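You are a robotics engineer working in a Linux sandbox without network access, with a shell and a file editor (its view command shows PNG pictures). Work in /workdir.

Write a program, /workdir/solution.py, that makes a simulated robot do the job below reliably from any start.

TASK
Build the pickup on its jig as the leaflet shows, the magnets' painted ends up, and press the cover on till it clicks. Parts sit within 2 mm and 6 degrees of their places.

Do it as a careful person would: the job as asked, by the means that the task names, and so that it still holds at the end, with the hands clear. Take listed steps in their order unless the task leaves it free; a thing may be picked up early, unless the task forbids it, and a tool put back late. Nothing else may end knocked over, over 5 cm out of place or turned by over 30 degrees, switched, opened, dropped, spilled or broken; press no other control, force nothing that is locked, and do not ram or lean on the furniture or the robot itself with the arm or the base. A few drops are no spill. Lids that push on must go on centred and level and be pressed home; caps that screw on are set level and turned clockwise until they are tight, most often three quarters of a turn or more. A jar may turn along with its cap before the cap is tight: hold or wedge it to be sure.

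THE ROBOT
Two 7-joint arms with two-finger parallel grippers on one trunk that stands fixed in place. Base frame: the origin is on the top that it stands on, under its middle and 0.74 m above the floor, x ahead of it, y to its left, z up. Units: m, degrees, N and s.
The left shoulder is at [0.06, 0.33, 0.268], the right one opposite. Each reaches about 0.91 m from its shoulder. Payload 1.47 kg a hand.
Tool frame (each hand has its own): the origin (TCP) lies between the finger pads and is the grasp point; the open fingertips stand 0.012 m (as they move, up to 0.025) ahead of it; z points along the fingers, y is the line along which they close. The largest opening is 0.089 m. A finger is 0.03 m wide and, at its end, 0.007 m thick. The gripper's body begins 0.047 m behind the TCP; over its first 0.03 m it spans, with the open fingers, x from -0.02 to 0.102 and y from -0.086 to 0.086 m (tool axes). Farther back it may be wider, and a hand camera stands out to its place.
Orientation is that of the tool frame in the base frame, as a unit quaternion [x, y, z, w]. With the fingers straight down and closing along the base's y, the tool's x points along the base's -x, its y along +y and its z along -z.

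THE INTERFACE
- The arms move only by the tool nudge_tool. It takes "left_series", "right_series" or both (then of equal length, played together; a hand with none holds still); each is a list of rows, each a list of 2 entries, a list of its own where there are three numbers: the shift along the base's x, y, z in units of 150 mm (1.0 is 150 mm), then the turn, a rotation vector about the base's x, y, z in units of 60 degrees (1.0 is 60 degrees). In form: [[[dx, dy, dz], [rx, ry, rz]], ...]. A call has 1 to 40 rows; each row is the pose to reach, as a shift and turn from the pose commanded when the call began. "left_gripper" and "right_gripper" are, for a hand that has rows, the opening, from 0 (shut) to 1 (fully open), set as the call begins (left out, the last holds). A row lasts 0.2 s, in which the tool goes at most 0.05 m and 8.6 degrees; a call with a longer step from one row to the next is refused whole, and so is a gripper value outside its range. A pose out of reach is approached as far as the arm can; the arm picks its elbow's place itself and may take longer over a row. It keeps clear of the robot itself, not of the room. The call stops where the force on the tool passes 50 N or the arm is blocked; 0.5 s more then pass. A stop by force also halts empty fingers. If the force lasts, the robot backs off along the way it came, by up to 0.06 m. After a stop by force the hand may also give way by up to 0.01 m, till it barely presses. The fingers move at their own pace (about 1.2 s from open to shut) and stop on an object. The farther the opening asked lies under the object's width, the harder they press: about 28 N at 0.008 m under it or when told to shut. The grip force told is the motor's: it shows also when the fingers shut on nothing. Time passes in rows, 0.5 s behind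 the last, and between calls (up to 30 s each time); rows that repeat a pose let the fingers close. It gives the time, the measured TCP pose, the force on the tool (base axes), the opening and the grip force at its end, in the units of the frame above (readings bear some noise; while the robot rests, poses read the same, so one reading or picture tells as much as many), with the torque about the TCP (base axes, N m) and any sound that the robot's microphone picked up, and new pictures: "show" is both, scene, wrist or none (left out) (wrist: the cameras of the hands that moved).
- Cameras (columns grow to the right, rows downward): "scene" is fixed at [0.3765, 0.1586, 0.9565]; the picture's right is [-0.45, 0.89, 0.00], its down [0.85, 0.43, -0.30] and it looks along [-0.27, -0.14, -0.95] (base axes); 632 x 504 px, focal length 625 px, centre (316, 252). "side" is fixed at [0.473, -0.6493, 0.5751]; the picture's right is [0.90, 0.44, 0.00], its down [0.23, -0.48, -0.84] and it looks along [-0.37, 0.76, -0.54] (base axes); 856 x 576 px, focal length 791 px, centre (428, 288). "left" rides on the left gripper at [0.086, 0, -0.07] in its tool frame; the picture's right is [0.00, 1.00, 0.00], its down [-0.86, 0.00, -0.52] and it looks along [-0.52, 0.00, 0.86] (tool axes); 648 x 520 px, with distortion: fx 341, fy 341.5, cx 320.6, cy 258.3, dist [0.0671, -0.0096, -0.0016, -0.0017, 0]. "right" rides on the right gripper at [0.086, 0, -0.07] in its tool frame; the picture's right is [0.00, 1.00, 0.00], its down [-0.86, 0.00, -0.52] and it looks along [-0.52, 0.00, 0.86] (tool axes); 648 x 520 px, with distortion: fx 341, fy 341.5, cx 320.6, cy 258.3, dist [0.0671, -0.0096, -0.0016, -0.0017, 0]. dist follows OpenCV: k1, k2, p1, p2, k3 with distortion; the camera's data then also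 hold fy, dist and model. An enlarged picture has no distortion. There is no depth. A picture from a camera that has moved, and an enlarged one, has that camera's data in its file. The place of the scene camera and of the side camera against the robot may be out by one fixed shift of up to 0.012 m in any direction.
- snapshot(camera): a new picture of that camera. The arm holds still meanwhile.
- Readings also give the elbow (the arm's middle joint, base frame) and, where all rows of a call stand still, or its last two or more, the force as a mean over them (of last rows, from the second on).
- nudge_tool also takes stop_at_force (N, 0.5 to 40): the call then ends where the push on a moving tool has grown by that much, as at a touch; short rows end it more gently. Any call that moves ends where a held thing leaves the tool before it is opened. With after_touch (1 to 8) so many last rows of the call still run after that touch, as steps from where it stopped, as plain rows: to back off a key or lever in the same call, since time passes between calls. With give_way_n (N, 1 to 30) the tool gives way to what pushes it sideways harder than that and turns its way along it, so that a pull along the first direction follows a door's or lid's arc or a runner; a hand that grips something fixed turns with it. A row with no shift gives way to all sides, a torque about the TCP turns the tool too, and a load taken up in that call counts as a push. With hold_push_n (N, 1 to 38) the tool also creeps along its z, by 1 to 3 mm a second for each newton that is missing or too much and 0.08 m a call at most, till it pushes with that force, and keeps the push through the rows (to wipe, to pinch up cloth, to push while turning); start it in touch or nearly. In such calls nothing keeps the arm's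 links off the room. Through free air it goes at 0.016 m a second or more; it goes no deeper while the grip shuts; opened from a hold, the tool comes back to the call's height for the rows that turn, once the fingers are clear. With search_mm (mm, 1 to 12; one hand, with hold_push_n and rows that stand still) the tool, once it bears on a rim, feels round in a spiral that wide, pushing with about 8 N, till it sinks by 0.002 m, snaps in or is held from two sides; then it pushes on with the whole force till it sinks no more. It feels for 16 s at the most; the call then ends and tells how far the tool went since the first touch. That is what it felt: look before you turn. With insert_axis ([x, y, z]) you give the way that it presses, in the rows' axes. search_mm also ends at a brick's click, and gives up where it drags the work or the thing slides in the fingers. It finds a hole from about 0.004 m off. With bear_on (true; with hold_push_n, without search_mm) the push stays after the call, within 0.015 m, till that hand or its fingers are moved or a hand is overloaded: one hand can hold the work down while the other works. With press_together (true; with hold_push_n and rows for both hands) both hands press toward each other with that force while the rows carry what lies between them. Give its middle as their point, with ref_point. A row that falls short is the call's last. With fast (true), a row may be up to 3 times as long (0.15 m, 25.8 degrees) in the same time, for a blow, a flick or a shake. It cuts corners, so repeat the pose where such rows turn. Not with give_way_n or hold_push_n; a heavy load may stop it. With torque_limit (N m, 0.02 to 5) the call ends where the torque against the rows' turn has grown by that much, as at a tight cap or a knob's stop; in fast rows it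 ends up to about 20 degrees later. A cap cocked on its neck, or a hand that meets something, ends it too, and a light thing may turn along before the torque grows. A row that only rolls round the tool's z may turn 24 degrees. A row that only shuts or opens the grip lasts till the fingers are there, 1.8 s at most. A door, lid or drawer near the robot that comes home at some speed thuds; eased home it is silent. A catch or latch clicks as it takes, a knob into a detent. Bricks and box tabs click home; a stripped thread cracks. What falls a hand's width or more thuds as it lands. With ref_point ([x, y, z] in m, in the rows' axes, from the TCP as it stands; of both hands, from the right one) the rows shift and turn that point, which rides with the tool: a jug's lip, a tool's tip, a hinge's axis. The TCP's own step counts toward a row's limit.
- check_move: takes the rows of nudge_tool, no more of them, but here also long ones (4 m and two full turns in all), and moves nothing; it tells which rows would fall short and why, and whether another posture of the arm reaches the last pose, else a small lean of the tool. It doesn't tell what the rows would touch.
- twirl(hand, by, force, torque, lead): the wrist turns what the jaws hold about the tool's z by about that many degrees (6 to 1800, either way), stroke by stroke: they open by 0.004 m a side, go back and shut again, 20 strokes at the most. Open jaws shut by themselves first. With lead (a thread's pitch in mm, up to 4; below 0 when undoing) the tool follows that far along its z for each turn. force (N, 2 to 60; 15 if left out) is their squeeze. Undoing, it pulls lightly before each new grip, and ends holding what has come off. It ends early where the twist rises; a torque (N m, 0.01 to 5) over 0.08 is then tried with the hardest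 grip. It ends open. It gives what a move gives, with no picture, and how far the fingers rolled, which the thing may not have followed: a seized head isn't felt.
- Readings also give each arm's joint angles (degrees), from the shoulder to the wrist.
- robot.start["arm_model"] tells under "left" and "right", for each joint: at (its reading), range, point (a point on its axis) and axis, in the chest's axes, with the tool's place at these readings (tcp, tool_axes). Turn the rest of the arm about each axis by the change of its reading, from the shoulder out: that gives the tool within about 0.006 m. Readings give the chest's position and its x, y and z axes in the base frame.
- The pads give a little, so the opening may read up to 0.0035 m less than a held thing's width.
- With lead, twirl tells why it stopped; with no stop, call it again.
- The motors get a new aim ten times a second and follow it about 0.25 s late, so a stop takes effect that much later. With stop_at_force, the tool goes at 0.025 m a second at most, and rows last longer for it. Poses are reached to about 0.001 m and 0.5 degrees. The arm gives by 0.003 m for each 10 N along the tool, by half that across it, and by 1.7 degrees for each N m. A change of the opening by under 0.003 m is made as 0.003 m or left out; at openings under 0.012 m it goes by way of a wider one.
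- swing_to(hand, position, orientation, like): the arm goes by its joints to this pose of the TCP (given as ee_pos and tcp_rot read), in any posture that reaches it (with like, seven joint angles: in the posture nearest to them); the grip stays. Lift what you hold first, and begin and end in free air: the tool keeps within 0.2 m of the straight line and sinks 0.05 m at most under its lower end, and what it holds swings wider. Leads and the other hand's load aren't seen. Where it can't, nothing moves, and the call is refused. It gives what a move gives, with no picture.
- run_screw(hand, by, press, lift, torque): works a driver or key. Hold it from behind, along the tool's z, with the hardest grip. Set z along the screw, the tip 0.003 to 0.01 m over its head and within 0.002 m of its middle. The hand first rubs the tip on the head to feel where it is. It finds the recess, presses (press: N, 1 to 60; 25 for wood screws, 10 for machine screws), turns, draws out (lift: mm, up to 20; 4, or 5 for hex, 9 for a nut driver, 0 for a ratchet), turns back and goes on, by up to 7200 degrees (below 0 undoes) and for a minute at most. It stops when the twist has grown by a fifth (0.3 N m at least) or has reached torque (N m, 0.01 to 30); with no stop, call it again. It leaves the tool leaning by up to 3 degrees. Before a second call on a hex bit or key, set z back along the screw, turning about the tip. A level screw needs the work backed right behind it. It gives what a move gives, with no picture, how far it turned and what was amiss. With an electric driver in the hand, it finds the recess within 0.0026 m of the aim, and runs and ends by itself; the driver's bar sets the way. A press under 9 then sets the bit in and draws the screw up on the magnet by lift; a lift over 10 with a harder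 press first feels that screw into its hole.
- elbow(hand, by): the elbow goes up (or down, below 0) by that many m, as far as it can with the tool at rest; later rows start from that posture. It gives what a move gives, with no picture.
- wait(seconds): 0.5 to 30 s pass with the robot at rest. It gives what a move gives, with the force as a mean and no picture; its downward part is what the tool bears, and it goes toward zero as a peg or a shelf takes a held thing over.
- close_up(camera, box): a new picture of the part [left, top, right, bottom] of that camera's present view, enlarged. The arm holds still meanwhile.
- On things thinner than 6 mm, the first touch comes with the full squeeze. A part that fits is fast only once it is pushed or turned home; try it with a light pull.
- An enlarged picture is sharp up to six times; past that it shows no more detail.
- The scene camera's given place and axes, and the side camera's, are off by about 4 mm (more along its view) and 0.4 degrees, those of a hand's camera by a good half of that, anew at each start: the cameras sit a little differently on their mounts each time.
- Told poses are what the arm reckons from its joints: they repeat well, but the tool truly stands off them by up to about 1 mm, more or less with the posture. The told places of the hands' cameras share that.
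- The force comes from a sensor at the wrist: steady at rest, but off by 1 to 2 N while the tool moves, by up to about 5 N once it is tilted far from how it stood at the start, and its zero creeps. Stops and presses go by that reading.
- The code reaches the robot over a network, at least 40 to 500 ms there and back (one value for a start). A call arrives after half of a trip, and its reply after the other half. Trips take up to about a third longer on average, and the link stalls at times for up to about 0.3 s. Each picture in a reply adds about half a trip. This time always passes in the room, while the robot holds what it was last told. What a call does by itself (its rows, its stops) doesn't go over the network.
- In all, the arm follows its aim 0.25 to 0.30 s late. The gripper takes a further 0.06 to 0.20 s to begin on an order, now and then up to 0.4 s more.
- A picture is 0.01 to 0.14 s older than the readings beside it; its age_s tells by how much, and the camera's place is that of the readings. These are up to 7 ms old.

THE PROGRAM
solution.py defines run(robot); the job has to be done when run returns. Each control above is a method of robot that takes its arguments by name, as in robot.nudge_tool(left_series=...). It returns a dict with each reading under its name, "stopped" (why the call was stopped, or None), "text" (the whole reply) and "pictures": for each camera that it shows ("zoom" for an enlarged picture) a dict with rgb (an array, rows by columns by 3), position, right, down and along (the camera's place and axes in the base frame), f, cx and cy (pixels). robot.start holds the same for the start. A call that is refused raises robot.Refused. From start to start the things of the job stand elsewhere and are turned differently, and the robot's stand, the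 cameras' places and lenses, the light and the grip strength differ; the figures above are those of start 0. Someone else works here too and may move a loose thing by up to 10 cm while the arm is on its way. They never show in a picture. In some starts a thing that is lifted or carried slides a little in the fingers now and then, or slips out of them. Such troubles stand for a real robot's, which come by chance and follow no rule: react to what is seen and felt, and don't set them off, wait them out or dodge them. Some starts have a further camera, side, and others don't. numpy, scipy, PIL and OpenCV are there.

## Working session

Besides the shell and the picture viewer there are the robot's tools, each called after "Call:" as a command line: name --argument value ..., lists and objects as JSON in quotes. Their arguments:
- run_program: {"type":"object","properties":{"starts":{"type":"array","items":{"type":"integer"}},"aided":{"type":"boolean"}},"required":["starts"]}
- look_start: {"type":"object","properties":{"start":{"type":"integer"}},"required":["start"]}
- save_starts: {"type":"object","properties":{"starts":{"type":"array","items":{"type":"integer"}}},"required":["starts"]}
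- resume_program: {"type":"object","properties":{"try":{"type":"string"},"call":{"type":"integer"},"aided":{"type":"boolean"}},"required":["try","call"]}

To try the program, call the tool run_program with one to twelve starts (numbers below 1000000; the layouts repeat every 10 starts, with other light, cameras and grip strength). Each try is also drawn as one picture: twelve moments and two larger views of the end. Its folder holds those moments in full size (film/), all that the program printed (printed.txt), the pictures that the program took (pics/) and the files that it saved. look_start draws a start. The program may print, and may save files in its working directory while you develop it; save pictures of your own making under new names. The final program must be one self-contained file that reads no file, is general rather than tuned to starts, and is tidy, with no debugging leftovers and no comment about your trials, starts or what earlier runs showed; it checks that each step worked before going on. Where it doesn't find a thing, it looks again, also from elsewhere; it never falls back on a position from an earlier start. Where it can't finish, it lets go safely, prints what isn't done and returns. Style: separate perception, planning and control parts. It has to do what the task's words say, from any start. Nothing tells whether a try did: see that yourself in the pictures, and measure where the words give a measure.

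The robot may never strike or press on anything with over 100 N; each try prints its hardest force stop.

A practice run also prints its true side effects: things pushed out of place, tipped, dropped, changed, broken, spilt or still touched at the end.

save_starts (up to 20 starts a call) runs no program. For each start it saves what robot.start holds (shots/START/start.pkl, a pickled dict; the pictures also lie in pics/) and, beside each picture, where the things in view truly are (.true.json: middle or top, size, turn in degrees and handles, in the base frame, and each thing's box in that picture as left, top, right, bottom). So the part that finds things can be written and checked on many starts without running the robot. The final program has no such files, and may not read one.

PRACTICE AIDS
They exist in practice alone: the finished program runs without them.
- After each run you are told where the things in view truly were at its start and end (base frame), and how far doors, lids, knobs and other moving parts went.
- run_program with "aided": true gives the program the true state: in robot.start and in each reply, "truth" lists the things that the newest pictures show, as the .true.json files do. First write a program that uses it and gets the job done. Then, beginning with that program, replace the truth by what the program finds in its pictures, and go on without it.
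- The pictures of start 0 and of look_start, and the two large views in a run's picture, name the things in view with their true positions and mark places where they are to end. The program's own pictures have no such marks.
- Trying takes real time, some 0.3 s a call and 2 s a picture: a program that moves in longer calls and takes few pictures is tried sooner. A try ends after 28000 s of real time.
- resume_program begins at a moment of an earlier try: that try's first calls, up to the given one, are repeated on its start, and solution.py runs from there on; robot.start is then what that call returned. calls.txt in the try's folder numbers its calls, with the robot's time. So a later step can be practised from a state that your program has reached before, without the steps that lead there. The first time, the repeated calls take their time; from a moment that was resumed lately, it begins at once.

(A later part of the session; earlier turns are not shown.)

```bash
cd /workdir; ls; wc -l src/*.py; cat mk.sh; cat src/a_geometry.py src/b_models.py
```

```text
dev2.py
dev3.py
dev_tail.py
devlib.py
dims.py
exp1.py
exp10.py
exp11.py
exp2.py
exp3.py
exp4.py
exp5.py
exp6.py
exp7.py
exp8.py
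exp9.py
fit0.py
fit1.py
fit2.py
kin.py
lg.sh
lib.py
mk.sh
mont.py
mounts.pkl
o1.txt
o2.txt
ov.py
p.out
pics
plantest.py
pt2.py
pt3.py
q1.pkl
q2.pkl
reach.py
runs
sh2.py
shots
sn.py
solution.py
src
start0
sub.py
t1.py
t10.py
t11.py
t12.py
t13.py
t14.py
t15.py
t16.py
t17.py
t18.py
t19.py
t2.py
t20.py
t21.py
t22.py
t23.py
t24.py
t25.py
t26.py
t3.py
t4.py
t5.py
t6.py
t7.py
t8.py
t9.py
tr.py
  163 src/a_geometry.py
  280 src/b_models.py
  179 src/c_see.py
  140 src/c_see2.py
  115 src/c_see3.py
  130 src/d_arm.py
  264 src/e_plan.py
  141 src/f_control.py
  379 src/g_job.py
 1791 total
cd /workdir; cat src/*.py dev_tail.py > solution.py; python3 -m pyflakes solution.py 2>/dev/null | head; python3 -c "import ast;ast.parse(open('solution.py').read())"
"""Builds a single-coil pickup on its jig: base plate, bobbin, six pole magnets, cover.

Lengths are in millimetres and angles in degrees; poses are 4 x 4 matrices in the base frame.
The parts of this file: geometry, models of the things, perception, planning, control, the job.
"""
import heapq
import itertools
from contextlib import suppress
from dataclasses import dataclass, field, replace
from functools import cache

import cv2
import numpy as np
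from scipy.spatial.transform import Rotation

HANDS = ("left", "right")
UP = np.array([0.0, 0.0, 1.0])


class Trouble(Exception):
    """A step did not work out; the job may look again and try once more."""


class Refusal(Trouble):
    """The robot would not make a move, and has not moved."""


# ======================================================================================
# Geometry
# ======================================================================================

def unit(v):
    v = np.asarray(v, float)
    return v / np.maximum(np.linalg.norm(v, axis=-1, keepdims=True), 1e-12)


def spin(axis, degrees):
    """Rotation matrices about the x, y or z axis, for one angle or an array of them."""
    a = np.radians(degrees)
    k = "xyz".index(axis)
    i, j = (k + 1) % 3, (k + 2) % 3
    R = np.zeros(np.shape(a) + (3, 3))
    R[..., k, k] = 1.0
    R[..., i, i] = R[..., j, j] = np.cos(a)
    R[..., j, i] = np.sin(a)
    R[..., i, j] = -np.sin(a)
    return R


def rigid(position=(0, 0, 0), R=None):
    T = np.eye(4)
    T[:3, 3] = position
    if R is not None:
        T[:3, :3] = R
    return T


def flat(x, y, z, yaw):
    return rigid((x, y, z), spin("z", yaw))


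def inverse(T):
    return rigid(-T[:3, :3].T @ T[:3, 3], T[:3, :3].T)


def carried(T, points):
    return np.asarray(points, float) @ T[:3, :3].T + T[:3, 3]


def shifted(T, shift):
    return rigid(T[:3, 3] + shift, T[:3, :3])


def raised(T, height):
    return shifted(T, UP * height)


def twist(v):
    """The pose for six numbers: a shift and a rotation vector."""
    return rigid(v[:3], Rotation.from_rotvec(v[3:], degrees=True).as_matrix())


def untwist(T):
    return np.r_[T[:3, 3], Rotation.from_matrix(T[:3, :3]).as_rotvec(degrees=True)]


def gap(A, B):
    """Shift and rotation vector, in base axes, that take pose A to pose B."""
    return np.r_[B[:3, 3] - A[:3, 3], untwist(rigid(R=B[:3, :3] @ A[:3, :3].T))[3:]]


def angle_between(a, b):
    return float(np.degrees(np.arccos(np.clip(unit(a) @ unit(b), -1, 1))))


def heading(v):
    return float(np.degrees(np.arctan2(v[1], v[0])))


def level_direction(degrees):
    return spin("z", degrees)[:, 0]


def wrapped(degrees):
    return (degrees + 180.0) % 360.0 - 180.0


def axes_from(z, x_hint):
    """Rotation with that z axis and its x axis as near to the hint as can be."""
    z = unit(z)
    y = unit(np.cross(z, x_hint))
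    return np.column_stack([np.cross(y, z), y, z])


def fingers_down(yaw, lean=0.0):
    """Tool rotation with the camera towards yaw; a positive lean takes the wrist that way too."""
    return axes_from(-UP, level_direction(yaw)) @ spin("y", -lean)


def rectangle(length, width, x=0.0, y=0.0):
    return np.array([[-1, -1], [1, -1], [1, 1], [-1, 1]]) * [length / 2, width / 2] + [x, y]


def circle(radius, x=0.0, y=0.0, corners=16):
    return radius * spin("z", np.arange(corners) * 360 / corners)[:, :2, 0] + [x, y]


def rounded(length, width, radius):
    """Outline of a rectangle with round corners."""
    arcs = [centre + radius * spin("z", start + np.linspace(4, 86, 5))[:, :2, 0]
            for centre, start in zip(rectangle(length - 2 * radius, width - 2 * radius), (180, 270, 0, 90))]
    return np.vstack(arcs)


def wall_normals(outline):
    sides = np.roll(outline, -1, 0) - outline
    return unit(sides[:, ::-1] * [1, -1])


class Solid:
    """A convex prism: an anticlockwise outline, from one height to another in a frame of its own."""

    def __init__(self, outline, low, high, pose=np.eye(4)):
        self.outline, self.low, self.high, self.pose = outline, low, high, pose
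        self.normals = wall_normals(outline)
        self.offsets = (self.normals * outline).sum(1)

    def placed(self, T):
        return Solid(self.outline, self.low, self.high, T @ self.pose)

    def distance(self, points):
        p = carried(inverse(self.pose), points)
        aside = (p[..., :2] @ self.normals.T - self.offsets).max(-1)
        above = np.maximum(p[..., 2] - self.high, self.low - p[..., 2])
        return np.hypot(np.maximum(aside, 0), np.maximum(above, 0)) + np.minimum(np.maximum(aside, above), 0)

    def hides(self, points, eye, grown=-0.3):
        """Which points have this solid between themselves and the eye."""
        planes = np.vstack([np.c_[self.normals, np.zeros(len(self.normals))], UP, -UP]) @ self.pose[:3, :3].T
        room = np.r_[self.offsets, self.high, -self.low] + grown - (points - self.pose[:3, 3]) @ planes.T
        rate = (eye - points) @ planes.T
        crossing = room / np.where(np.abs(rate) < 1e-9, 1e-9, rate)
        return np.where(rate < 0, crossing, 0).max(-1) < np.where(rate >= 0, crossing, 1).min(-1)


# ======================================================================================
# Models: what the things look like and how they can be held
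# ======================================================================================

# Directions in log-colour space in which a thing differs from what lies round it.
ANY, BRIGHT, DARK = np.zeros(3), unit([1, 1, 1]), unit([-1, -1, -1])
BLUE, RED, WOOD = unit([-1, 0, 1]), unit([1, -1, 0]), unit([1, 0, -1])


def edge_samples(points, tangents, left_faces, right_faces, tone):
    """Rows of (point, tangent, normals of the two faces that meet there, tone).

    A sample shows where just one of its faces looks at the camera.
    """
    return np.stack(np.broadcast_arrays(points, tangents, left_faces, right_faces, tone), 1)


def rim(outline, z, tone, spacing, kind="top"):
    """Samples round an outline: the skyline of a 'top', the near side of a 'foot', or 'all' of it."""
    sides = np.roll(outline, -1, 0) - outline
    lengths = np.linalg.norm(sides, axis=1)
    ends, count = np.cumsum(lengths), int(lengths.sum() / spacing)
    way = (np.arange(count) + 0.5) * ends[-1] / count
    i = np.searchsorted(ends, way)
    points = outline[i] + sides[i] * (1 - (ends[i] - way) / lengths[i])[:, None]
    tangents = np.c_[unit(sides[i]), np.zeros(count)]
    wall = np.cross(tangents, UP)
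    faces = {"top": (UP, wall), "foot": (wall, -UP), "all": (UP, -UP)}[kind]
    return edge_samples(np.c_[points, np.full(count, z)], tangents, *faces, tone)


def flanks(outline, heights, tone):
    """Samples on the upright edges of a prism."""
    walls = np.c_[wall_normals(outline), np.zeros(len(outline))]
    return np.vstack([edge_samples(np.c_[outline, np.full(len(outline), z)], UP, np.roll(walls, 1, 0), walls, tone)
                      for z in heights])


def hole(radius, x, z, tone, spacing=1.2, kind="top"):
    return rim(circle(radius, x, corners=32)[::-1], z, tone, spacing, kind)


def moved_edges(edges, T):
    moved = edges.copy()
    moved[:, :4] = edges[:, :4] @ T[:3, :3].T
    moved[:, 0] += T[:3, 3]
    return moved


def tip_reach(opening):
    """How far the fingertips stand ahead of the TCP."""
    return np.sqrt(55.0 ** 2 - (opening / 2 - 9) ** 2) - 30


@dataclass(eq=False)
class Grasp:
    tool: np.ndarray  # the tool's pose in the thing's frame
    width: float  # between the fingers
    cost: float

    @property
    def jaws(self):
        """The openings of the fingers while they hold the thing and while they go round it."""
        return self.width, self.width + (7 if self.width < 10 else 10)


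def grasp(point, width, R, offset=0.0, inset=0.0, cost=0.0):
    """The grasp that brings a point of the thing to a spot of the pads, offset from their middle, inset from their end."""
    return Grasp(rigid(point - R @ [offset, 0, tip_reach(width) - inset], R), width, cost)


def leaning_cost(lean):
    return (0.8 if lean > 0 else 0.4) * abs(lean) + 0.08 * max(abs(lean) - 30, 0) ** 2


def bar_grasps(width, y, levels, aside):
    """Grasps across a long part, at its middle or some way aside, with the fingertips at one of the levels."""
    return [grasp(np.array([x, y, level]), width, fingers_down(facing, lean), 9 * np.sign(lean),
                  cost=8 * rank + 1.5 * leaning_cost(lean) + 16 * (x != 0))
            for rank, level in enumerate(levels) for x in (0, -aside, aside)
            for facing in (0, 180) for lean in (0, -12, 12, -24, 24, -36, -45)]


def pin_grasps(width, top):
    """Grasps on the top of a standing pin."""
    upright = [(7, 0, offset, cost) for offset, cost in ((0, 0), (-8, 5), (8, 5), (-12, 14), (12, 14))]
    leaning = [(depth, lean, offset * np.sign(lean), cost + leaning_cost(lean)) for lean in (-15, 15, -27, 27, -40)
               for depth, offset, cost in ((7, 11, 5), (7, 14, 22), (6, 3, 18), (4, 12, 45))]
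    return [grasp(UP * (top - depth), width, fingers_down(0, lean), offset, cost=cost)
            for depth, lean, offset, cost in upright + leaning]


def lying_grasps(width, top):
    """Grasps on a pin that lies with its x axis down: across its top end, or end to end, which only serves to move it."""
    across = grasp(UP * (top - 3.5), width, fingers_down(0, -90), -11.5, 2.6)
    return [across] + [grasp(UP * top / 2, top, fingers_down(0, -90) @ spin("z", turn + skew), offset, 2.6, 30 + abs(skew))
                       for turn in (90, -90) for skew in (0, -10, 10, -20, 20) for offset in (0, -8, 8, -11, 11)]


@dataclass(eq=False)
class Shape:
    """A kind of thing. Its frame has x along its length, z up and its origin in its foot."""
    name: str
    tone: np.ndarray
    level: float  # the height of its plainest edges
    solids: list
    edges: np.ndarray
    turns: tuple = (0,)  # turns about z that leave it looking the same
    grasps: list = field(default_factory=list)
    lying_grasps: list = field(default_factory=list)

    @property
    def height(self):
        return max(solid.high for solid in self.solids)


@dataclass(eq=False)
class Thing:
    shape: Shape
    pose: np.ndarray
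    support: float = 1.0  # the share of its edges in sight that the pictures bore out
    sight: float = 1.0  # the share of its edges that were in sight

    @property
    def merit(self):
        return self.support * np.sqrt(self.sight)

    @property
    def solids(self):
        return [solid.placed(self.pose) for solid in self.shape.solids]

    @property
    def middle(self):
        return carried(self.pose, UP * self.shape.height / 2)

    @property
    def cap(self):
        return carried(self.pose, UP * self.shape.level)

    @property
    def tilt(self):
        return angle_between(self.pose[:3, 2], UP)

    @property
    def lies(self):
        return self.tilt > 45

    @property
    def corners(self):
        return carried(self.pose, [(x, y, z) for solid in self.shape.solids for x, y in solid.outline
                                   for z in (solid.low, solid.high)])

    @property
    def way_out(self):
        """The shift that takes fingers that are round it clear of it."""
        return 34 * UP if self.lies else 22 * self.pose[:3, 2]

    def grasps(self):
        """Yields (tool pose, grasp) for all ways of taking it."""
        if self.lies:
            yield from ((self.pose @ g.tool, g) for g in self.shape.lying_grasps)
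        else:
            yield from ((self.pose @ flat(0, 0, 0, turn) @ g.tool, g) for g in self.shape.grasps for turn in self.shape.turns)


PIN_X, PIN_TOP, POLE_X, POLE_RADIUS = 39.0, 38.0, (np.arange(6) - 2.5) * 10.45, 3.1
PEDESTAL_TOP, PLATE_THICKNESS, BOBBIN_HEIGHT, COVER_SEAT = 27.4, 1.6, 15.0, 31.3
FLANGE = np.array([[20, -19], [44, -5], [44, 5], [36, 11], [-36, 11], [-44, 5], [-44, -5], [-20, -19]], float)


def jig_shape():
    base, pedestal = rectangle(130, 80), rectangle(87.6, 16.5, y=-1.5)
    solids = [Solid(base, 0, 17.8), Solid(pedestal, 17.8, PEDESTAL_TOP)]
    edges = [rim(base, 17.6, BLUE, 4), rim(base, 0, BLUE, 4, "foot"), rim(rectangle(128.4, 79.6), 17.6, BRIGHT, 4, "foot"),
             rim(pedestal, PEDESTAL_TOP, ANY, 3), rim(pedestal, PEDESTAL_TOP - 0.2, BRIGHT, 3, "foot")]
    for s in (-1, 1):
        post, pin = circle(2, 17 * s, 14.6), circle(1.5, PIN_X * s)
        solids += [Solid(post, 17.8, 30.8), Solid(pin, PEDESTAL_TOP, PIN_TOP - 2)]
        edges += [rim(circle(1.55, 17 * s, 14.6), 30.6, WOOD, 0.6), flanks(post, np.linspace(21, 30, 8), WOOD),
                  flanks(pin, np.linspace(31, 35, 4), ANY)]
    return Shape("jig", BLUE, 17.6, solids, np.vstack(edges))


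def plate_shape():
    top = PLATE_THICKNESS
    edges = [rim(FLANGE, top, RED, 1.5), rim(FLANGE, 0, RED, 1.5, "foot")]
    edges += [hole(1.9, PIN_X * s, top, RED, 0.8) for s in (-1, 1)]
    return Shape("base plate", RED, top, [Solid(FLANGE, 0, top)], np.vstack(edges), grasps=bar_grasps(30.0, -4, [-1.5], 7))


def bobbin_shape():
    top = rounded(67, 16, 7.99)
    edges = [rim(FLANGE, 2, DARK, 1.5), rim(FLANGE, 0, DARK, 1.5, "foot"), rim(top, BOBBIN_HEIGHT, DARK, 2.5)]
    edges += [hole(3.3, x, BOBBIN_HEIGHT, BRIGHT, kind="all") for x in POLE_X]
    edges += [hole(1.9, PIN_X * s, 2, ANY, 0.8) for s in (-1, 1)]
    return Shape("bobbin", DARK, 2.0, [Solid(FLANGE, 0, 2), Solid(top, 2, BOBBIN_HEIGHT)], np.vstack(edges),
                 grasps=bar_grasps(16.0, 0, [7, 10], 14))


def cover_shape():
    body = rounded(71.5, 20, 8)
    ears = np.array([[42.5, -4], [44, -2.5], [44, 2.5], [42.5, 4], [35, 5], [-35, 5], [-42.5, 4], [-44, 2.5],
                     [-44, -2.5], [-42.5, -4], [-35, -5], [35, -5]], float)
    edges = [rim(body, 13.3, BRIGHT, 2), rim(body, 0, BRIGHT, 2.5, "foot"), rim(ears, 1.5, BRIGHT, 1.2)]
    edges += [hole(3.45, x, 14, BRIGHT, 0.8) for x in POLE_X] + [hole(1.9, PIN_X * s, 1.5, BRIGHT, 0.8) for s in (-1, 1)]
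    return Shape("cover", BRIGHT, 14.0, [Solid(body, 0, 14), Solid(ears, 0, 1.5)], np.vstack(edges), (0, 180),
                 bar_grasps(19.7, 0, [6, 9.7], 14))


def magnet_shape(name, tone, length):
    body, cap = circle(POLE_RADIUS, corners=32), circle(POLE_RADIUS + 0.05, corners=32)
    edges = [rim(body, length - 0.45, tone, 0.6), rim(cap, length - 3.25, tone, 0.6, "foot"),
             flanks(cap, np.linspace(length - 3.0, length - 0.8, 5), tone),
             flanks(body, np.arange(1, length - 4, 1.0), ANY), rim(body, 0.2, ANY, 0.9, "foot")]
    return Shape(name, tone, length - 1.4, [Solid(circle(POLE_RADIUS, corners=12), 0, length)], np.vstack(edges),
                 tuple(range(0, 360, 15)), pin_grasps(6.3, length), lying_grasps(6.3, length))


def slab_shape(name, length, width, height, holes=()):
    outline = rounded(length, width, 4)
    edges = [rim(outline, height - 0.5, WOOD, 3), rim(outline, 0, WOOD, 3, "foot")]
    edges += [hole(3.6, x, height, BRIGHT, 2) for x in holes]
    return Shape(name, WOOD, height, [Solid(outline, 0, height)], np.vstack(edges), (0, 180))


JIG, PLATE, BOBBIN, COVER = jig_shape(), plate_shape(), bobbin_shape(), cover_shape()
RED_MAGNET, BLUE_MAGNET = magnet_shape("red magnet", RED, 22.0), magnet_shape("blue magnet", BLUE, 19.0)
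MAGNETS = (RED_MAGNET, BLUE_MAGNET)
RACK_HOLES, RACK_FLOOR = (np.arange(6) - 2.5) * 24, 10.0
RACK, BOARD = slab_shape("rack", 160, 50, 17, RACK_HOLES), slab_shape("board", 120, 190, 9)


def leaflet_shape():
    """The leaflet leans back, towards +y, from its foot line."""
    back = rigid(R=spin("x", 54))
    face = rectangle(420, 328, y=164)
    stand = Solid(np.array([[0, 0], [200, 0], [193, 265]], float), -212, 212, rigid(R=spin("z", 90) @ spin("x", 90)))
    edges = moved_edges(rim(face, 0, BRIGHT, 5, "all"), back)
    return Shape("leaflet", BRIGHT, 2.0, [stand], edges[edges[:, 0, 2] < 120])


LEAFLET = leaflet_shape()


def finger_shape(opening):
    """The two fingers in the tool frame, with the lines that bound them as the hand's camera sees them."""
    w, tip = opening / 2, tip_reach(opening)
    lines = [((16, 7, -14), (16, 7, -4)), ((14.8, 6.4, -1.2), (14.8, 2.7, -1.2)), ((11, 0, -2.3), (-11, 0, -2.3)),
             ((-13.8, 0, -6), (-13.8, 0, -30)), ((8.5, 13.8, -28), (8.5, 13.8, -13)), ((7, 13.1, -10.8), (7, 9.5, -10.8))]
    solids, edges = [], []
    for s in (-1, 1):
        solids += [Solid(rectangle(31, 7, y=s * (w + 3.5)), tip - 46, tip),
                   Solid(rectangle(17, 7, y=s * (w + 10.5)), tip - 46, tip - 9),
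                   Solid(rectangle(40, 40, y=s * (w + 24)), tip - 90, tip - 36)]
        for line in lines:
            start, end = ((np.array(line) + [0, w, tip]) * [1, s, 1])[::-s]
            edges.append(edge_samples(np.linspace(start, end, 12), unit(end - start), UP, -UP, DARK))
    return Shape("fingers", DARK, tip, solids, np.vstack(edges))


@dataclass(eq=False)
class Step:
    """A part and its seat in the jig's frame. Lifts are heights of the part above its seat."""
    name: str
    shape: Shape
    seat: np.ndarray
    mouth: float  # the lift at which it meets what it goes on or into
    caught: float  # under this lift it is surely on or in
    aim: float  # the lift down to which the hand takes it


BOBBIN_SEAT = PEDESTAL_TOP + PLATE_THICKNESS
POLES = [(2, RED_MAGNET), (3, RED_MAGNET), (1, BLUE_MAGNET), (4, BLUE_MAGNET), (0, BLUE_MAGNET), (5, BLUE_MAGNET)]
STEPS = [Step("base plate", PLATE, flat(0, 0, PEDESTAL_TOP, 0), PIN_TOP - PEDESTAL_TOP, 7.0, -0.5),
         Step("bobbin", BOBBIN, flat(0, 0, BOBBIN_SEAT, 0), PIN_TOP - BOBBIN_SEAT, 4.0, -0.5),
         *[Step(f"{shape.name} in hole {i + 1}", shape, flat(POLE_X[i], 0, BOBBIN_SEAT, 0), BOBBIN_HEIGHT, 11.5, 7.0)
           for i, shape in POLES],
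         Step("cover", COVER, flat(0, 0, COVER_SEAT, 0), BOBBIN_SEAT + RED_MAGNET.height - COVER_SEAT, 4.0, 0.0)]
```

```bash
cd /workdir; cat src/c_see.py src/c_see2.py
```

```text
# ======================================================================================
# Perception: pictures, and finding a shape in them
# ======================================================================================

def camera_pose(picture):
    axes = np.column_stack([picture["right"], picture["down"], picture["along"]])
    return rigid(1000 * np.array(picture["position"]), Rotation.from_matrix(axes).as_matrix())


class View:
    """An undistorted picture, the pose of its camera and the solids that block its sight."""

    def __init__(self, picture, pose, blinds=()):
        self.pose, self.eye, self.blinds = pose, pose[:3, 3], list(blinds)
        self.focal, self.centre = picture["f"], np.array([picture["cx"], picture["cy"]]) - 0.5
        self.image = cv2.GaussianBlur(np.log(picture["rgb"].astype(np.float32) + 12), (0, 0), 0.8)
        self.size = np.array(self.image.shape[1::-1])

    def project(self, points):
        p = (points - self.eye) @ self.pose[:3, :3]
        return self.centre + self.focal * p[..., :2] / np.maximum(p[..., 2:], 1.0)

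    def scale(self, point):
        """Pixels to a millimetre at a point."""
        return self.focal / max((point - self.eye) @ self.pose[:3, 2], 1.0)

    def at_height(self, points, z):
        """Where the lines of sight through the points reach a height."""
        rays = points - self.eye
        return self.eye + rays * (z - self.eye[2]) / rays[..., 2:]

    def footprint(self, z):
        """Where the picture's corners fall on a level plane, or a far point for those that don't."""
        rays = unit(np.c_[rectangle(*self.size, *(self.size / 2 - self.centre)), np.full(4, self.focal)]) @ self.pose[:3, :3].T
        return self.eye + rays * (z - self.eye[2]) / np.minimum(rays[:, 2:], -0.2)

    def aim(self, z):
        return self.at_height(carried(self.pose, np.r_[self.size / 2 - self.centre, self.focal]), z)

    def colours(self, pixels, blur=0.0):
        image = cv2.GaussianBlur(self.image, (0, 0), blur) if blur > 0.5 else self.image
        return cv2.remap(image, pixels.astype(np.float32), None, cv2.INTER_LINEAR, borderMode=cv2.BORDER_REPLICATE)

    def frames(self, points):
        pixels = self.project(points)
        return np.all((pixels > 3) & (pixels < self.size - 4), -1)

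    def shows(self, points, solids=()):
        seen = self.frames(points)
        for solid in self.blinds:
            seen &= ~solid.hides(points, self.eye, 0.2)
        for solid in solids:
            seen &= ~solid.hides(points, self.eye)
        return seen


def facing_edges(edges, eye, solids=()):
    """The edge samples that show from a point, with tangents that have the thing on their left."""
    left, right = ((edges[:, k] * (eye - edges[:, 0])).sum(1) > 0 for k in (2, 3))
    edges = edges.copy()
    edges[right, 1] *= -1
    edges = edges[left != right]
    for solid in solids:
        edges = edges[~solid.hides(edges[:, 0], eye)]
    return edges


def find_edges(view, edges, reach):
    """Looks across each edge sample, so many pixels either way, for the likeliest step in colour.

    Gives the pixels found, the directions searched, how far each step can be trusted, and whether its tone is right.
    """
    pixels = view.project(edges[:, 0])
    along = unit(view.project(edges[:, 0] + 0.1 * edges[:, 1]) - pixels)
    inward = along[:, ::-1] * [1, -1]
    steps = np.arange(-np.ceil(reach) - 2, np.ceil(reach) + 2.5)
    lines = pixels[:, None] + steps[:, None] * inward[:, None]
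    profile = np.mean([view.colours(lines + k * along[:, None]) for k in (-1.5, 0, 1.5)], 0)
    change = profile[:, 2:] - profile[:, :-2]
    plain, toned = np.linalg.norm(change, axis=2), np.einsum("nsc,nc->ns", change, edges[:, 4])
    toned = np.where(edges[:, 4].any(1)[:, None], toned, 0.7 * plain)
    strength = np.maximum(toned, 0) + 0.3 * plain
    before, peak, after = strength[:, :-2], strength[:, 1:-1], strength[:, 2:]
    merit = np.sqrt(peak) * ((peak >= before) & (peak >= after)) * np.exp(-0.7 * (steps[2:-2] / reach) ** 2)
    best = np.arange(len(edges)), merit.argmax(1)
    fraction = 0.5 * (before - after)[best] / np.minimum((before - 2 * peak + after)[best], -1e-6)
    offsets = steps[2:-2][best[1]] + np.clip(fraction, -0.5, 0.5)
    trust = np.clip(peak[best] / 0.04 - 0.5, 0, 1) * (merit[best] > 0)
    return pixels + offsets[:, None] * inward, inward, trust, toned[:, 1:-1][best] > 0


class Match:
    """A thing's edges paired with the steps in colour that the views show within some millimetres of them."""

    def __init__(self, thing, views, reach, others=()):
        edges, self.pairs, trust, in_tone, facing = moved_edges(thing.shape.edges, thing.pose), [], [[]], [[]], 0
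        for view in views:
            shown = facing_edges(edges, view.eye, thing.solids)
            facing += len(shown)
            shown = shown[view.shows(shown[:, 0], others)]
            if len(shown):
                scale = view.scale(thing.middle)
                pixels, inward, trusted, toned = find_edges(view, shown, max(2.0, reach * scale))
                self.pairs.append((view, carried(inverse(thing.pose), shown[:, 0]), pixels, inward / (1 + scale / 4)))
                trust.append(trusted)
                in_tone.append(toned)
        self.trust, self.in_tone = np.concatenate(trust), np.concatenate(in_tone)
        self.sight = len(self.trust) / max(facing, 1)

    def misses(self, pose):
        """How far each edge is off at a pose, in units of a pixel and a quarter of a millimetre."""
        return np.concatenate([[]] + [((view.project(carried(pose, points)) - pixels) * inward).sum(1)
                                      for view, points, pixels, inward in self.pairs])

    def support(self, pose, tolerance=0.6):
        borne_out = self.trust * (0.4 + 0.6 * self.in_tone) * (np.abs(self.misses(pose)) < tolerance)
        return float(borne_out.sum() / max(len(borne_out), 1) * min(self.sight / 0.25, 1))


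def fit(thing, views, spread, reach=2.0, others=()):
    """The thing, moved so that its edges lie on those in the views.

    spread: how far it may be from where it is believed to be, along and about its own axes.
    """
    change, prior = np.zeros(6), np.diag(np.asarray(spread, float) ** -2.0)
    for stage in (reach, 0.6 * reach, 0.3 * reach + 0.2, 0.5, 0.4):
        match = Match(Thing(thing.shape, thing.pose @ twist(change)), views, stage, others)
        for _ in range(3):
            miss = match.misses(thing.pose @ twist(change))
            slopes = np.column_stack([match.misses(thing.pose @ twist(change + 0.01 * e)) - miss for e in np.eye(6)]) / 0.01
            weights = match.trust / (1 + (miss / (0.8 * stage)) ** 2) * 80 / max(len(miss), 80) / 0.3 ** 2
            change -= np.linalg.solve(slopes.T * weights @ slopes + prior, slopes.T * weights @ miss + prior @ change)
    pose = thing.pose @ twist(change)
    return Thing(thing.shape, pose, match.support(pose), match.sight)


class Plan:
    """What a view shows of a level plane, as a picture in the base frame's x and y."""

    def __init__(self, view, z, cell, around=None, radius=400.0):
        around, corners = view.aim(z) if around is None else around, view.footprint(z)[:, :2]
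        low = np.maximum(corners.min(0), around[:2] - radius)
        high = np.maximum(np.minimum(corners.max(0), around[:2] + radius), low + 8 * cell)
        x, y = np.meshgrid(*[np.arange(a, b, cell) for a, b in zip(low, high)])
        self.cell, self.points = cell, np.dstack([x, y, np.full(x.shape, float(z))])
        self.image = view.colours(view.project(self.points), 0.35 * cell * view.scale(view.aim(z)))
        self.seen = view.frames(self.points).astype(np.uint8)

    def slopes(self, tone):
        """The directions in which a tone rises, each as long as the rise is plain, up to one."""
        level = self.image @ tone.astype(np.float32)
        rise = np.dstack([cv2.Sobel(level, -1, 1, 0), cv2.Sobel(level, -1, 0, 1)]) / 4
        rise *= cv2.erode(self.seen, np.ones((3, 3)))[..., None]
        return rise / np.sqrt((rise ** 2).sum(2, keepdims=True) + 0.08 ** 2)


def peaks(score, apart, count):
    """Indices of the highest values that lie some cells apart, best first."""
    tops = np.argwhere(score >= cv2.dilate(score, np.ones((2 * int(apart) + 1,) * 2)))
    return [tuple(top) for top in tops[np.argsort(-score[tuple(tops.T)])[:count]]]


def guesses(shape, plan, yaws, count):
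    """The level poses at which a shape's plainest edges best match a plan view."""
    edges = shape.edges[np.abs(shape.edges[:, 0, 2] - shape.level) < 2.5]
    half = int(np.linalg.norm(edges[:, 0, :2], axis=1).max() / plan.cell) + 2
    slopes = cv2.copyMakeBorder(plan.slopes(shape.tone), half, half, half, half, cv2.BORDER_CONSTANT)
    slopes = cv2.GaussianBlur(slopes, (0, 0), 0.7)
    scores = []
    for yaw in yaws:
        turned = moved_edges(edges, flat(0, 0, 0, yaw))
        columns, rows = np.round(turned[:, 0, :2] / plan.cell).astype(int).T + half
        template = np.zeros((2 * half + 1, 2 * half + 1, 2), np.float32)
        np.add.at(template, (rows, columns), np.cross(UP, turned[:, 1])[:, :2] / len(edges))
        scores.append(cv2.matchTemplate(slopes, template, cv2.TM_CCORR))
    best, which = np.max(scores, 0), np.argmax(scores, 0)
    return [flat(*(plan.points[top] - UP * shape.level), yaws[which[top]]) for top in peaks(best, 5 / plan.cell, count)]


# ======================================================================================
# Perception: finding the things of the job
# ======================================================================================

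FIXTURES, PARTS = (JIG, RACK, BOARD), (PLATE, BOBBIN, COVER)
LEVEL, LOOSE = (5, 5, 2, 0.15, 0.15, 3), (4, 4, 5, 10, 5, 4)
STANDING, LEANING, LYING = (2, 2, 0.01, 0.01, 0.01, 0.01), (0.5, 0.5, 0.01, 4, 4, 0.01), (0.01, 2, 2, 8, 0.01, 0.01)
RARITY = {STANDING: 0.0, LEANING: 0.08, LYING: 0.14}
CAP_TONES = {RED_MAGNET: np.array([1, -1.5, 0.5]), BLUE_MAGNET: np.array([-1, 0, 1])}


def best_of(things):
    return max(things, key=lambda thing: thing.merit, default=None)


def solids_of(things):
    return [solid for thing in things for solid in thing.solids]


def true_mount(view, tool, opening):
    """The camera's pose on its hand, from how it sees the fingers; None if they are not plain to see."""
    shape = finger_shape(opening)
    fingers = best_of(fit(Thing(shape, tool @ rigid(shift)), [view], (3, 3, 4, 0.25, 0.25, 0.25), 2.5)
                      for shift in itertools.product((0, -3.5, 3.5), repeat=3))
    return inverse(fingers.pose) @ view.pose if fingers.support > 0.8 else None


def find_fixture(shape, view, yaw=None):
    """A large thing that stands level on the table, turned anyhow or to about a yaw."""
    yaws = np.arange(0, 180, 3.0) if yaw is None else yaw + np.arange(-42, 43, 1.5)
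    poses = guesses(shape, Plan(view, shape.level, 2.5), yaws, 3)
    poses += [pose @ flat(0, 0, 0, 180) for pose in poses if shape is JIG and yaw is None]
    return best_of(fit(Thing(shape, pose), [view], LEVEL, 4.0) for pose in poses)


def find_part(shape, view, floor=10.0):
    """The plate, the bobbin or the cover, lying level or propped on an edge."""
    poses = guesses(shape, Plan(view, floor + shape.level, 1.6), np.arange(0, 360 / len(shape.turns), 5.0), 3)
    poses += [pose @ rigid((0, -8, 0), spin("z", 180)) for pose in poses if len(shape.turns) == 1]
    best = best_of(fit(Thing(shape, pose), [view], LOOSE, 3.0) for pose in poses)
    if 0.3 < best.support < 0.85:
        top = rigid(UP * shape.height)
        level = flat(*carried(best.pose, top[:3, 3]), heading(best.pose[:3, 0]))
        tilts = [rigid(R=spin("x", roll) @ spin("y", pitch)) for roll in (-26, 0, 26) for pitch in (-9, 0, 9)]
        best = best_of([best] + [fit(Thing(shape, level @ tilt @ inverse(top)), [view], LOOSE, 3.0) for tilt in tilts])
    return best


def refit(thing, view, others=(), height=None):
    """A thing that is known to within a few millimetres, as a new view shows it; level if its height is given."""
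    pose, spread = thing.pose, LOOSE
    if height is not None:
        pose, spread = flat(*pose[:2, 3], height, heading(pose[:3, 0])), LEVEL
    return best_of(fit(Thing(thing.shape, shifted(pose, shift)), [view], spread, 3.0, others)
                   for shift in ((0, 0, 0), (4, 4, 0), (4, -4, 0), (-4, 4, 0), (-4, -4, 0)))


def cap_spots(shape, view):
    """Points on the lines of sight along which a dot of a magnet's paint stands out from all round it."""
    plan = Plan(view, shape.level, 0.8)
    paint = cv2.GaussianBlur(plan.image @ CAP_TONES[shape].astype(np.float32), (0, 0), 1.0 / plan.cell)
    span = np.arange(-10, 11) * plan.cell
    ring = np.abs(np.hypot(span[:, None], span) - 6.3) < 0.6 * plan.cell
    contrast = (paint - cv2.dilate(paint, ring.astype(np.uint8))) * cv2.erode(plan.seen, np.ones((11, 11)))
    return [plan.points[(np.linalg.norm(plan.points - plan.points[top], axis=2) < 6) & (paint > paint[top] - contrast[top] / 2)].mean(0)
            for top in peaks(contrast, 6 / plan.cell, 12) if contrast[top] > 0.36]


def floor_under(point, fixtures):
    """The height at which a thing would rest there."""
    bases = [fixture.solids[0] for fixture in fixtures]
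    return max([base.high for base in bases if base.distance((*point[:2], base.high / 2)) < 0], default=0.0)


def slid(pose, point, eye, height):
    """A pose, moved along the line of sight till a point that rides with it is at a height.

    A picture tells a thing's direction much better than its distance.
    """
    return shifted(pose, (point - eye) * (height - point[2]) / (point - eye)[2])


def grounded(thing, view, fixtures):
    """A fixture set on the table, or a part lifted out of what it lies on."""
    floor = 0.0 if thing.shape in FIXTURES else min(floor_under(corner, fixtures) for corner in thing.corners)
    lift = floor - (thing.pose[2, 3] if thing.shape in FIXTURES else thing.corners[:, 2].min())
    if lift < 0 and thing.shape not in FIXTURES:
        return thing
    return replace(thing, pose=slid(thing.pose, thing.cap, view.eye, thing.cap[2] + lift))


def magnet_guesses(shape, view, spot, fixtures):
    """Yields (pose, spread) for the ways a magnet could stand, lie or lean in the rack with its cap on a line of sight."""
    nearest = min(fixtures, key=lambda fixture: fixture.solids[0].distance(spot), default=None)
    along = (1, 0, 0) if nearest is None else nearest.pose[:3, 0]
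    holes = [carried(rack.pose, (x, 0, RACK_FLOOR)) for rack in fixtures if rack.shape is RACK for x in RACK_HOLES]
    for floor in {0.0} | {fixture.shape.solids[0].high for fixture in fixtures}:
        foot = view.at_height(spot, floor + shape.level) - shape.level * UP
        if floor_under(foot, fixtures) == floor and all(np.linalg.norm(foot - bottom) > 10 for bottom in holes):
            yield rigid(foot, axes_from(UP, along)), STANDING
        for axis in map(level_direction, range(0, 360, 10)):
            foot = view.at_height(spot, floor + POLE_RADIUS) - shape.level * axis
            if floor_under(foot + axis * shape.height / 2, fixtures) == floor:
                yield rigid(foot, axes_from(axis, -UP)), LYING
    for bottom in holes:
        cap, pivot = view.at_height(spot, RACK_FLOOR + shape.level), bottom + 4 * UP
        if np.linalg.norm((cap - bottom)[:2]) < 2:
            yield rigid(cap - shape.level * UP, axes_from(UP, along)), STANDING
        if angle_between(cap - pivot, UP) < 22:
            yield rigid(pivot - 4 * unit(cap - pivot), axes_from(cap - pivot, along)), LEANING


def find_magnet(shape, spot, views, fixtures):
    """The magnet whose cap the first view shows at a spot; all views help to tell how it stands."""
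    others = [solid for solid in solids_of(fixtures) if solid.distance(spot) < 40]

    def promise(guess):
        match = Match(Thing(shape, guess[0]), views, 0.8, others)
        return (match.support(guess[0]) + match.support(guess[0], 1.3)) / 2

    guessed = list(magnet_guesses(shape, views[0], spot, fixtures))
    lying = sorted((guess for guess in guessed if guess[1] is LYING), key=promise)[-2:]
    fitted = [(fit(Thing(shape, pose), views, spread, 1.3, others).pose, spread)
              for pose, spread in [guess for guess in guessed if guess[1] is not LYING] + lying]
    best = max(fitted, key=lambda guess: promise(guess) - RARITY[guess[1]], default=None)
    return best and replace(fit(Thing(shape, best[0]), views[:1], best[1], 0.6, others), support=promise(best))


def find_held(shape, tool, grip, view):
    """A part between the fingers, which may have slid or turned in the plane of their pads."""
    spread, top = (3, 0.5, 2, 2, 3, 0.7), rigid(UP * (shape.height - 4))
    if shape in MAGNETS:
        grip = rigid(grip[:3, 3], axes_from(grip[:3, 2], np.cross((0, 1, 0), grip[:3, 2])))
        spread = (0.8, 0.3, 1.0, 0.5, 2, 0.01)
    slips = [(0, 0, 0), (3, 0, 0), (-3, 0, 0), (0, -3, 0), (0, -6, 0), (0, 0, -10), (0, 0, 10)]
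    found = [fit(Thing(shape, tool @ grip @ top @ rigid((x, 0, z), spin("y", turn)) @ inverse(top)), [view], spread, 1.6)
             for x, z, turn in slips]
    return max(found, key=lambda part: part.support + 0.1 * (part is found[0]))
```

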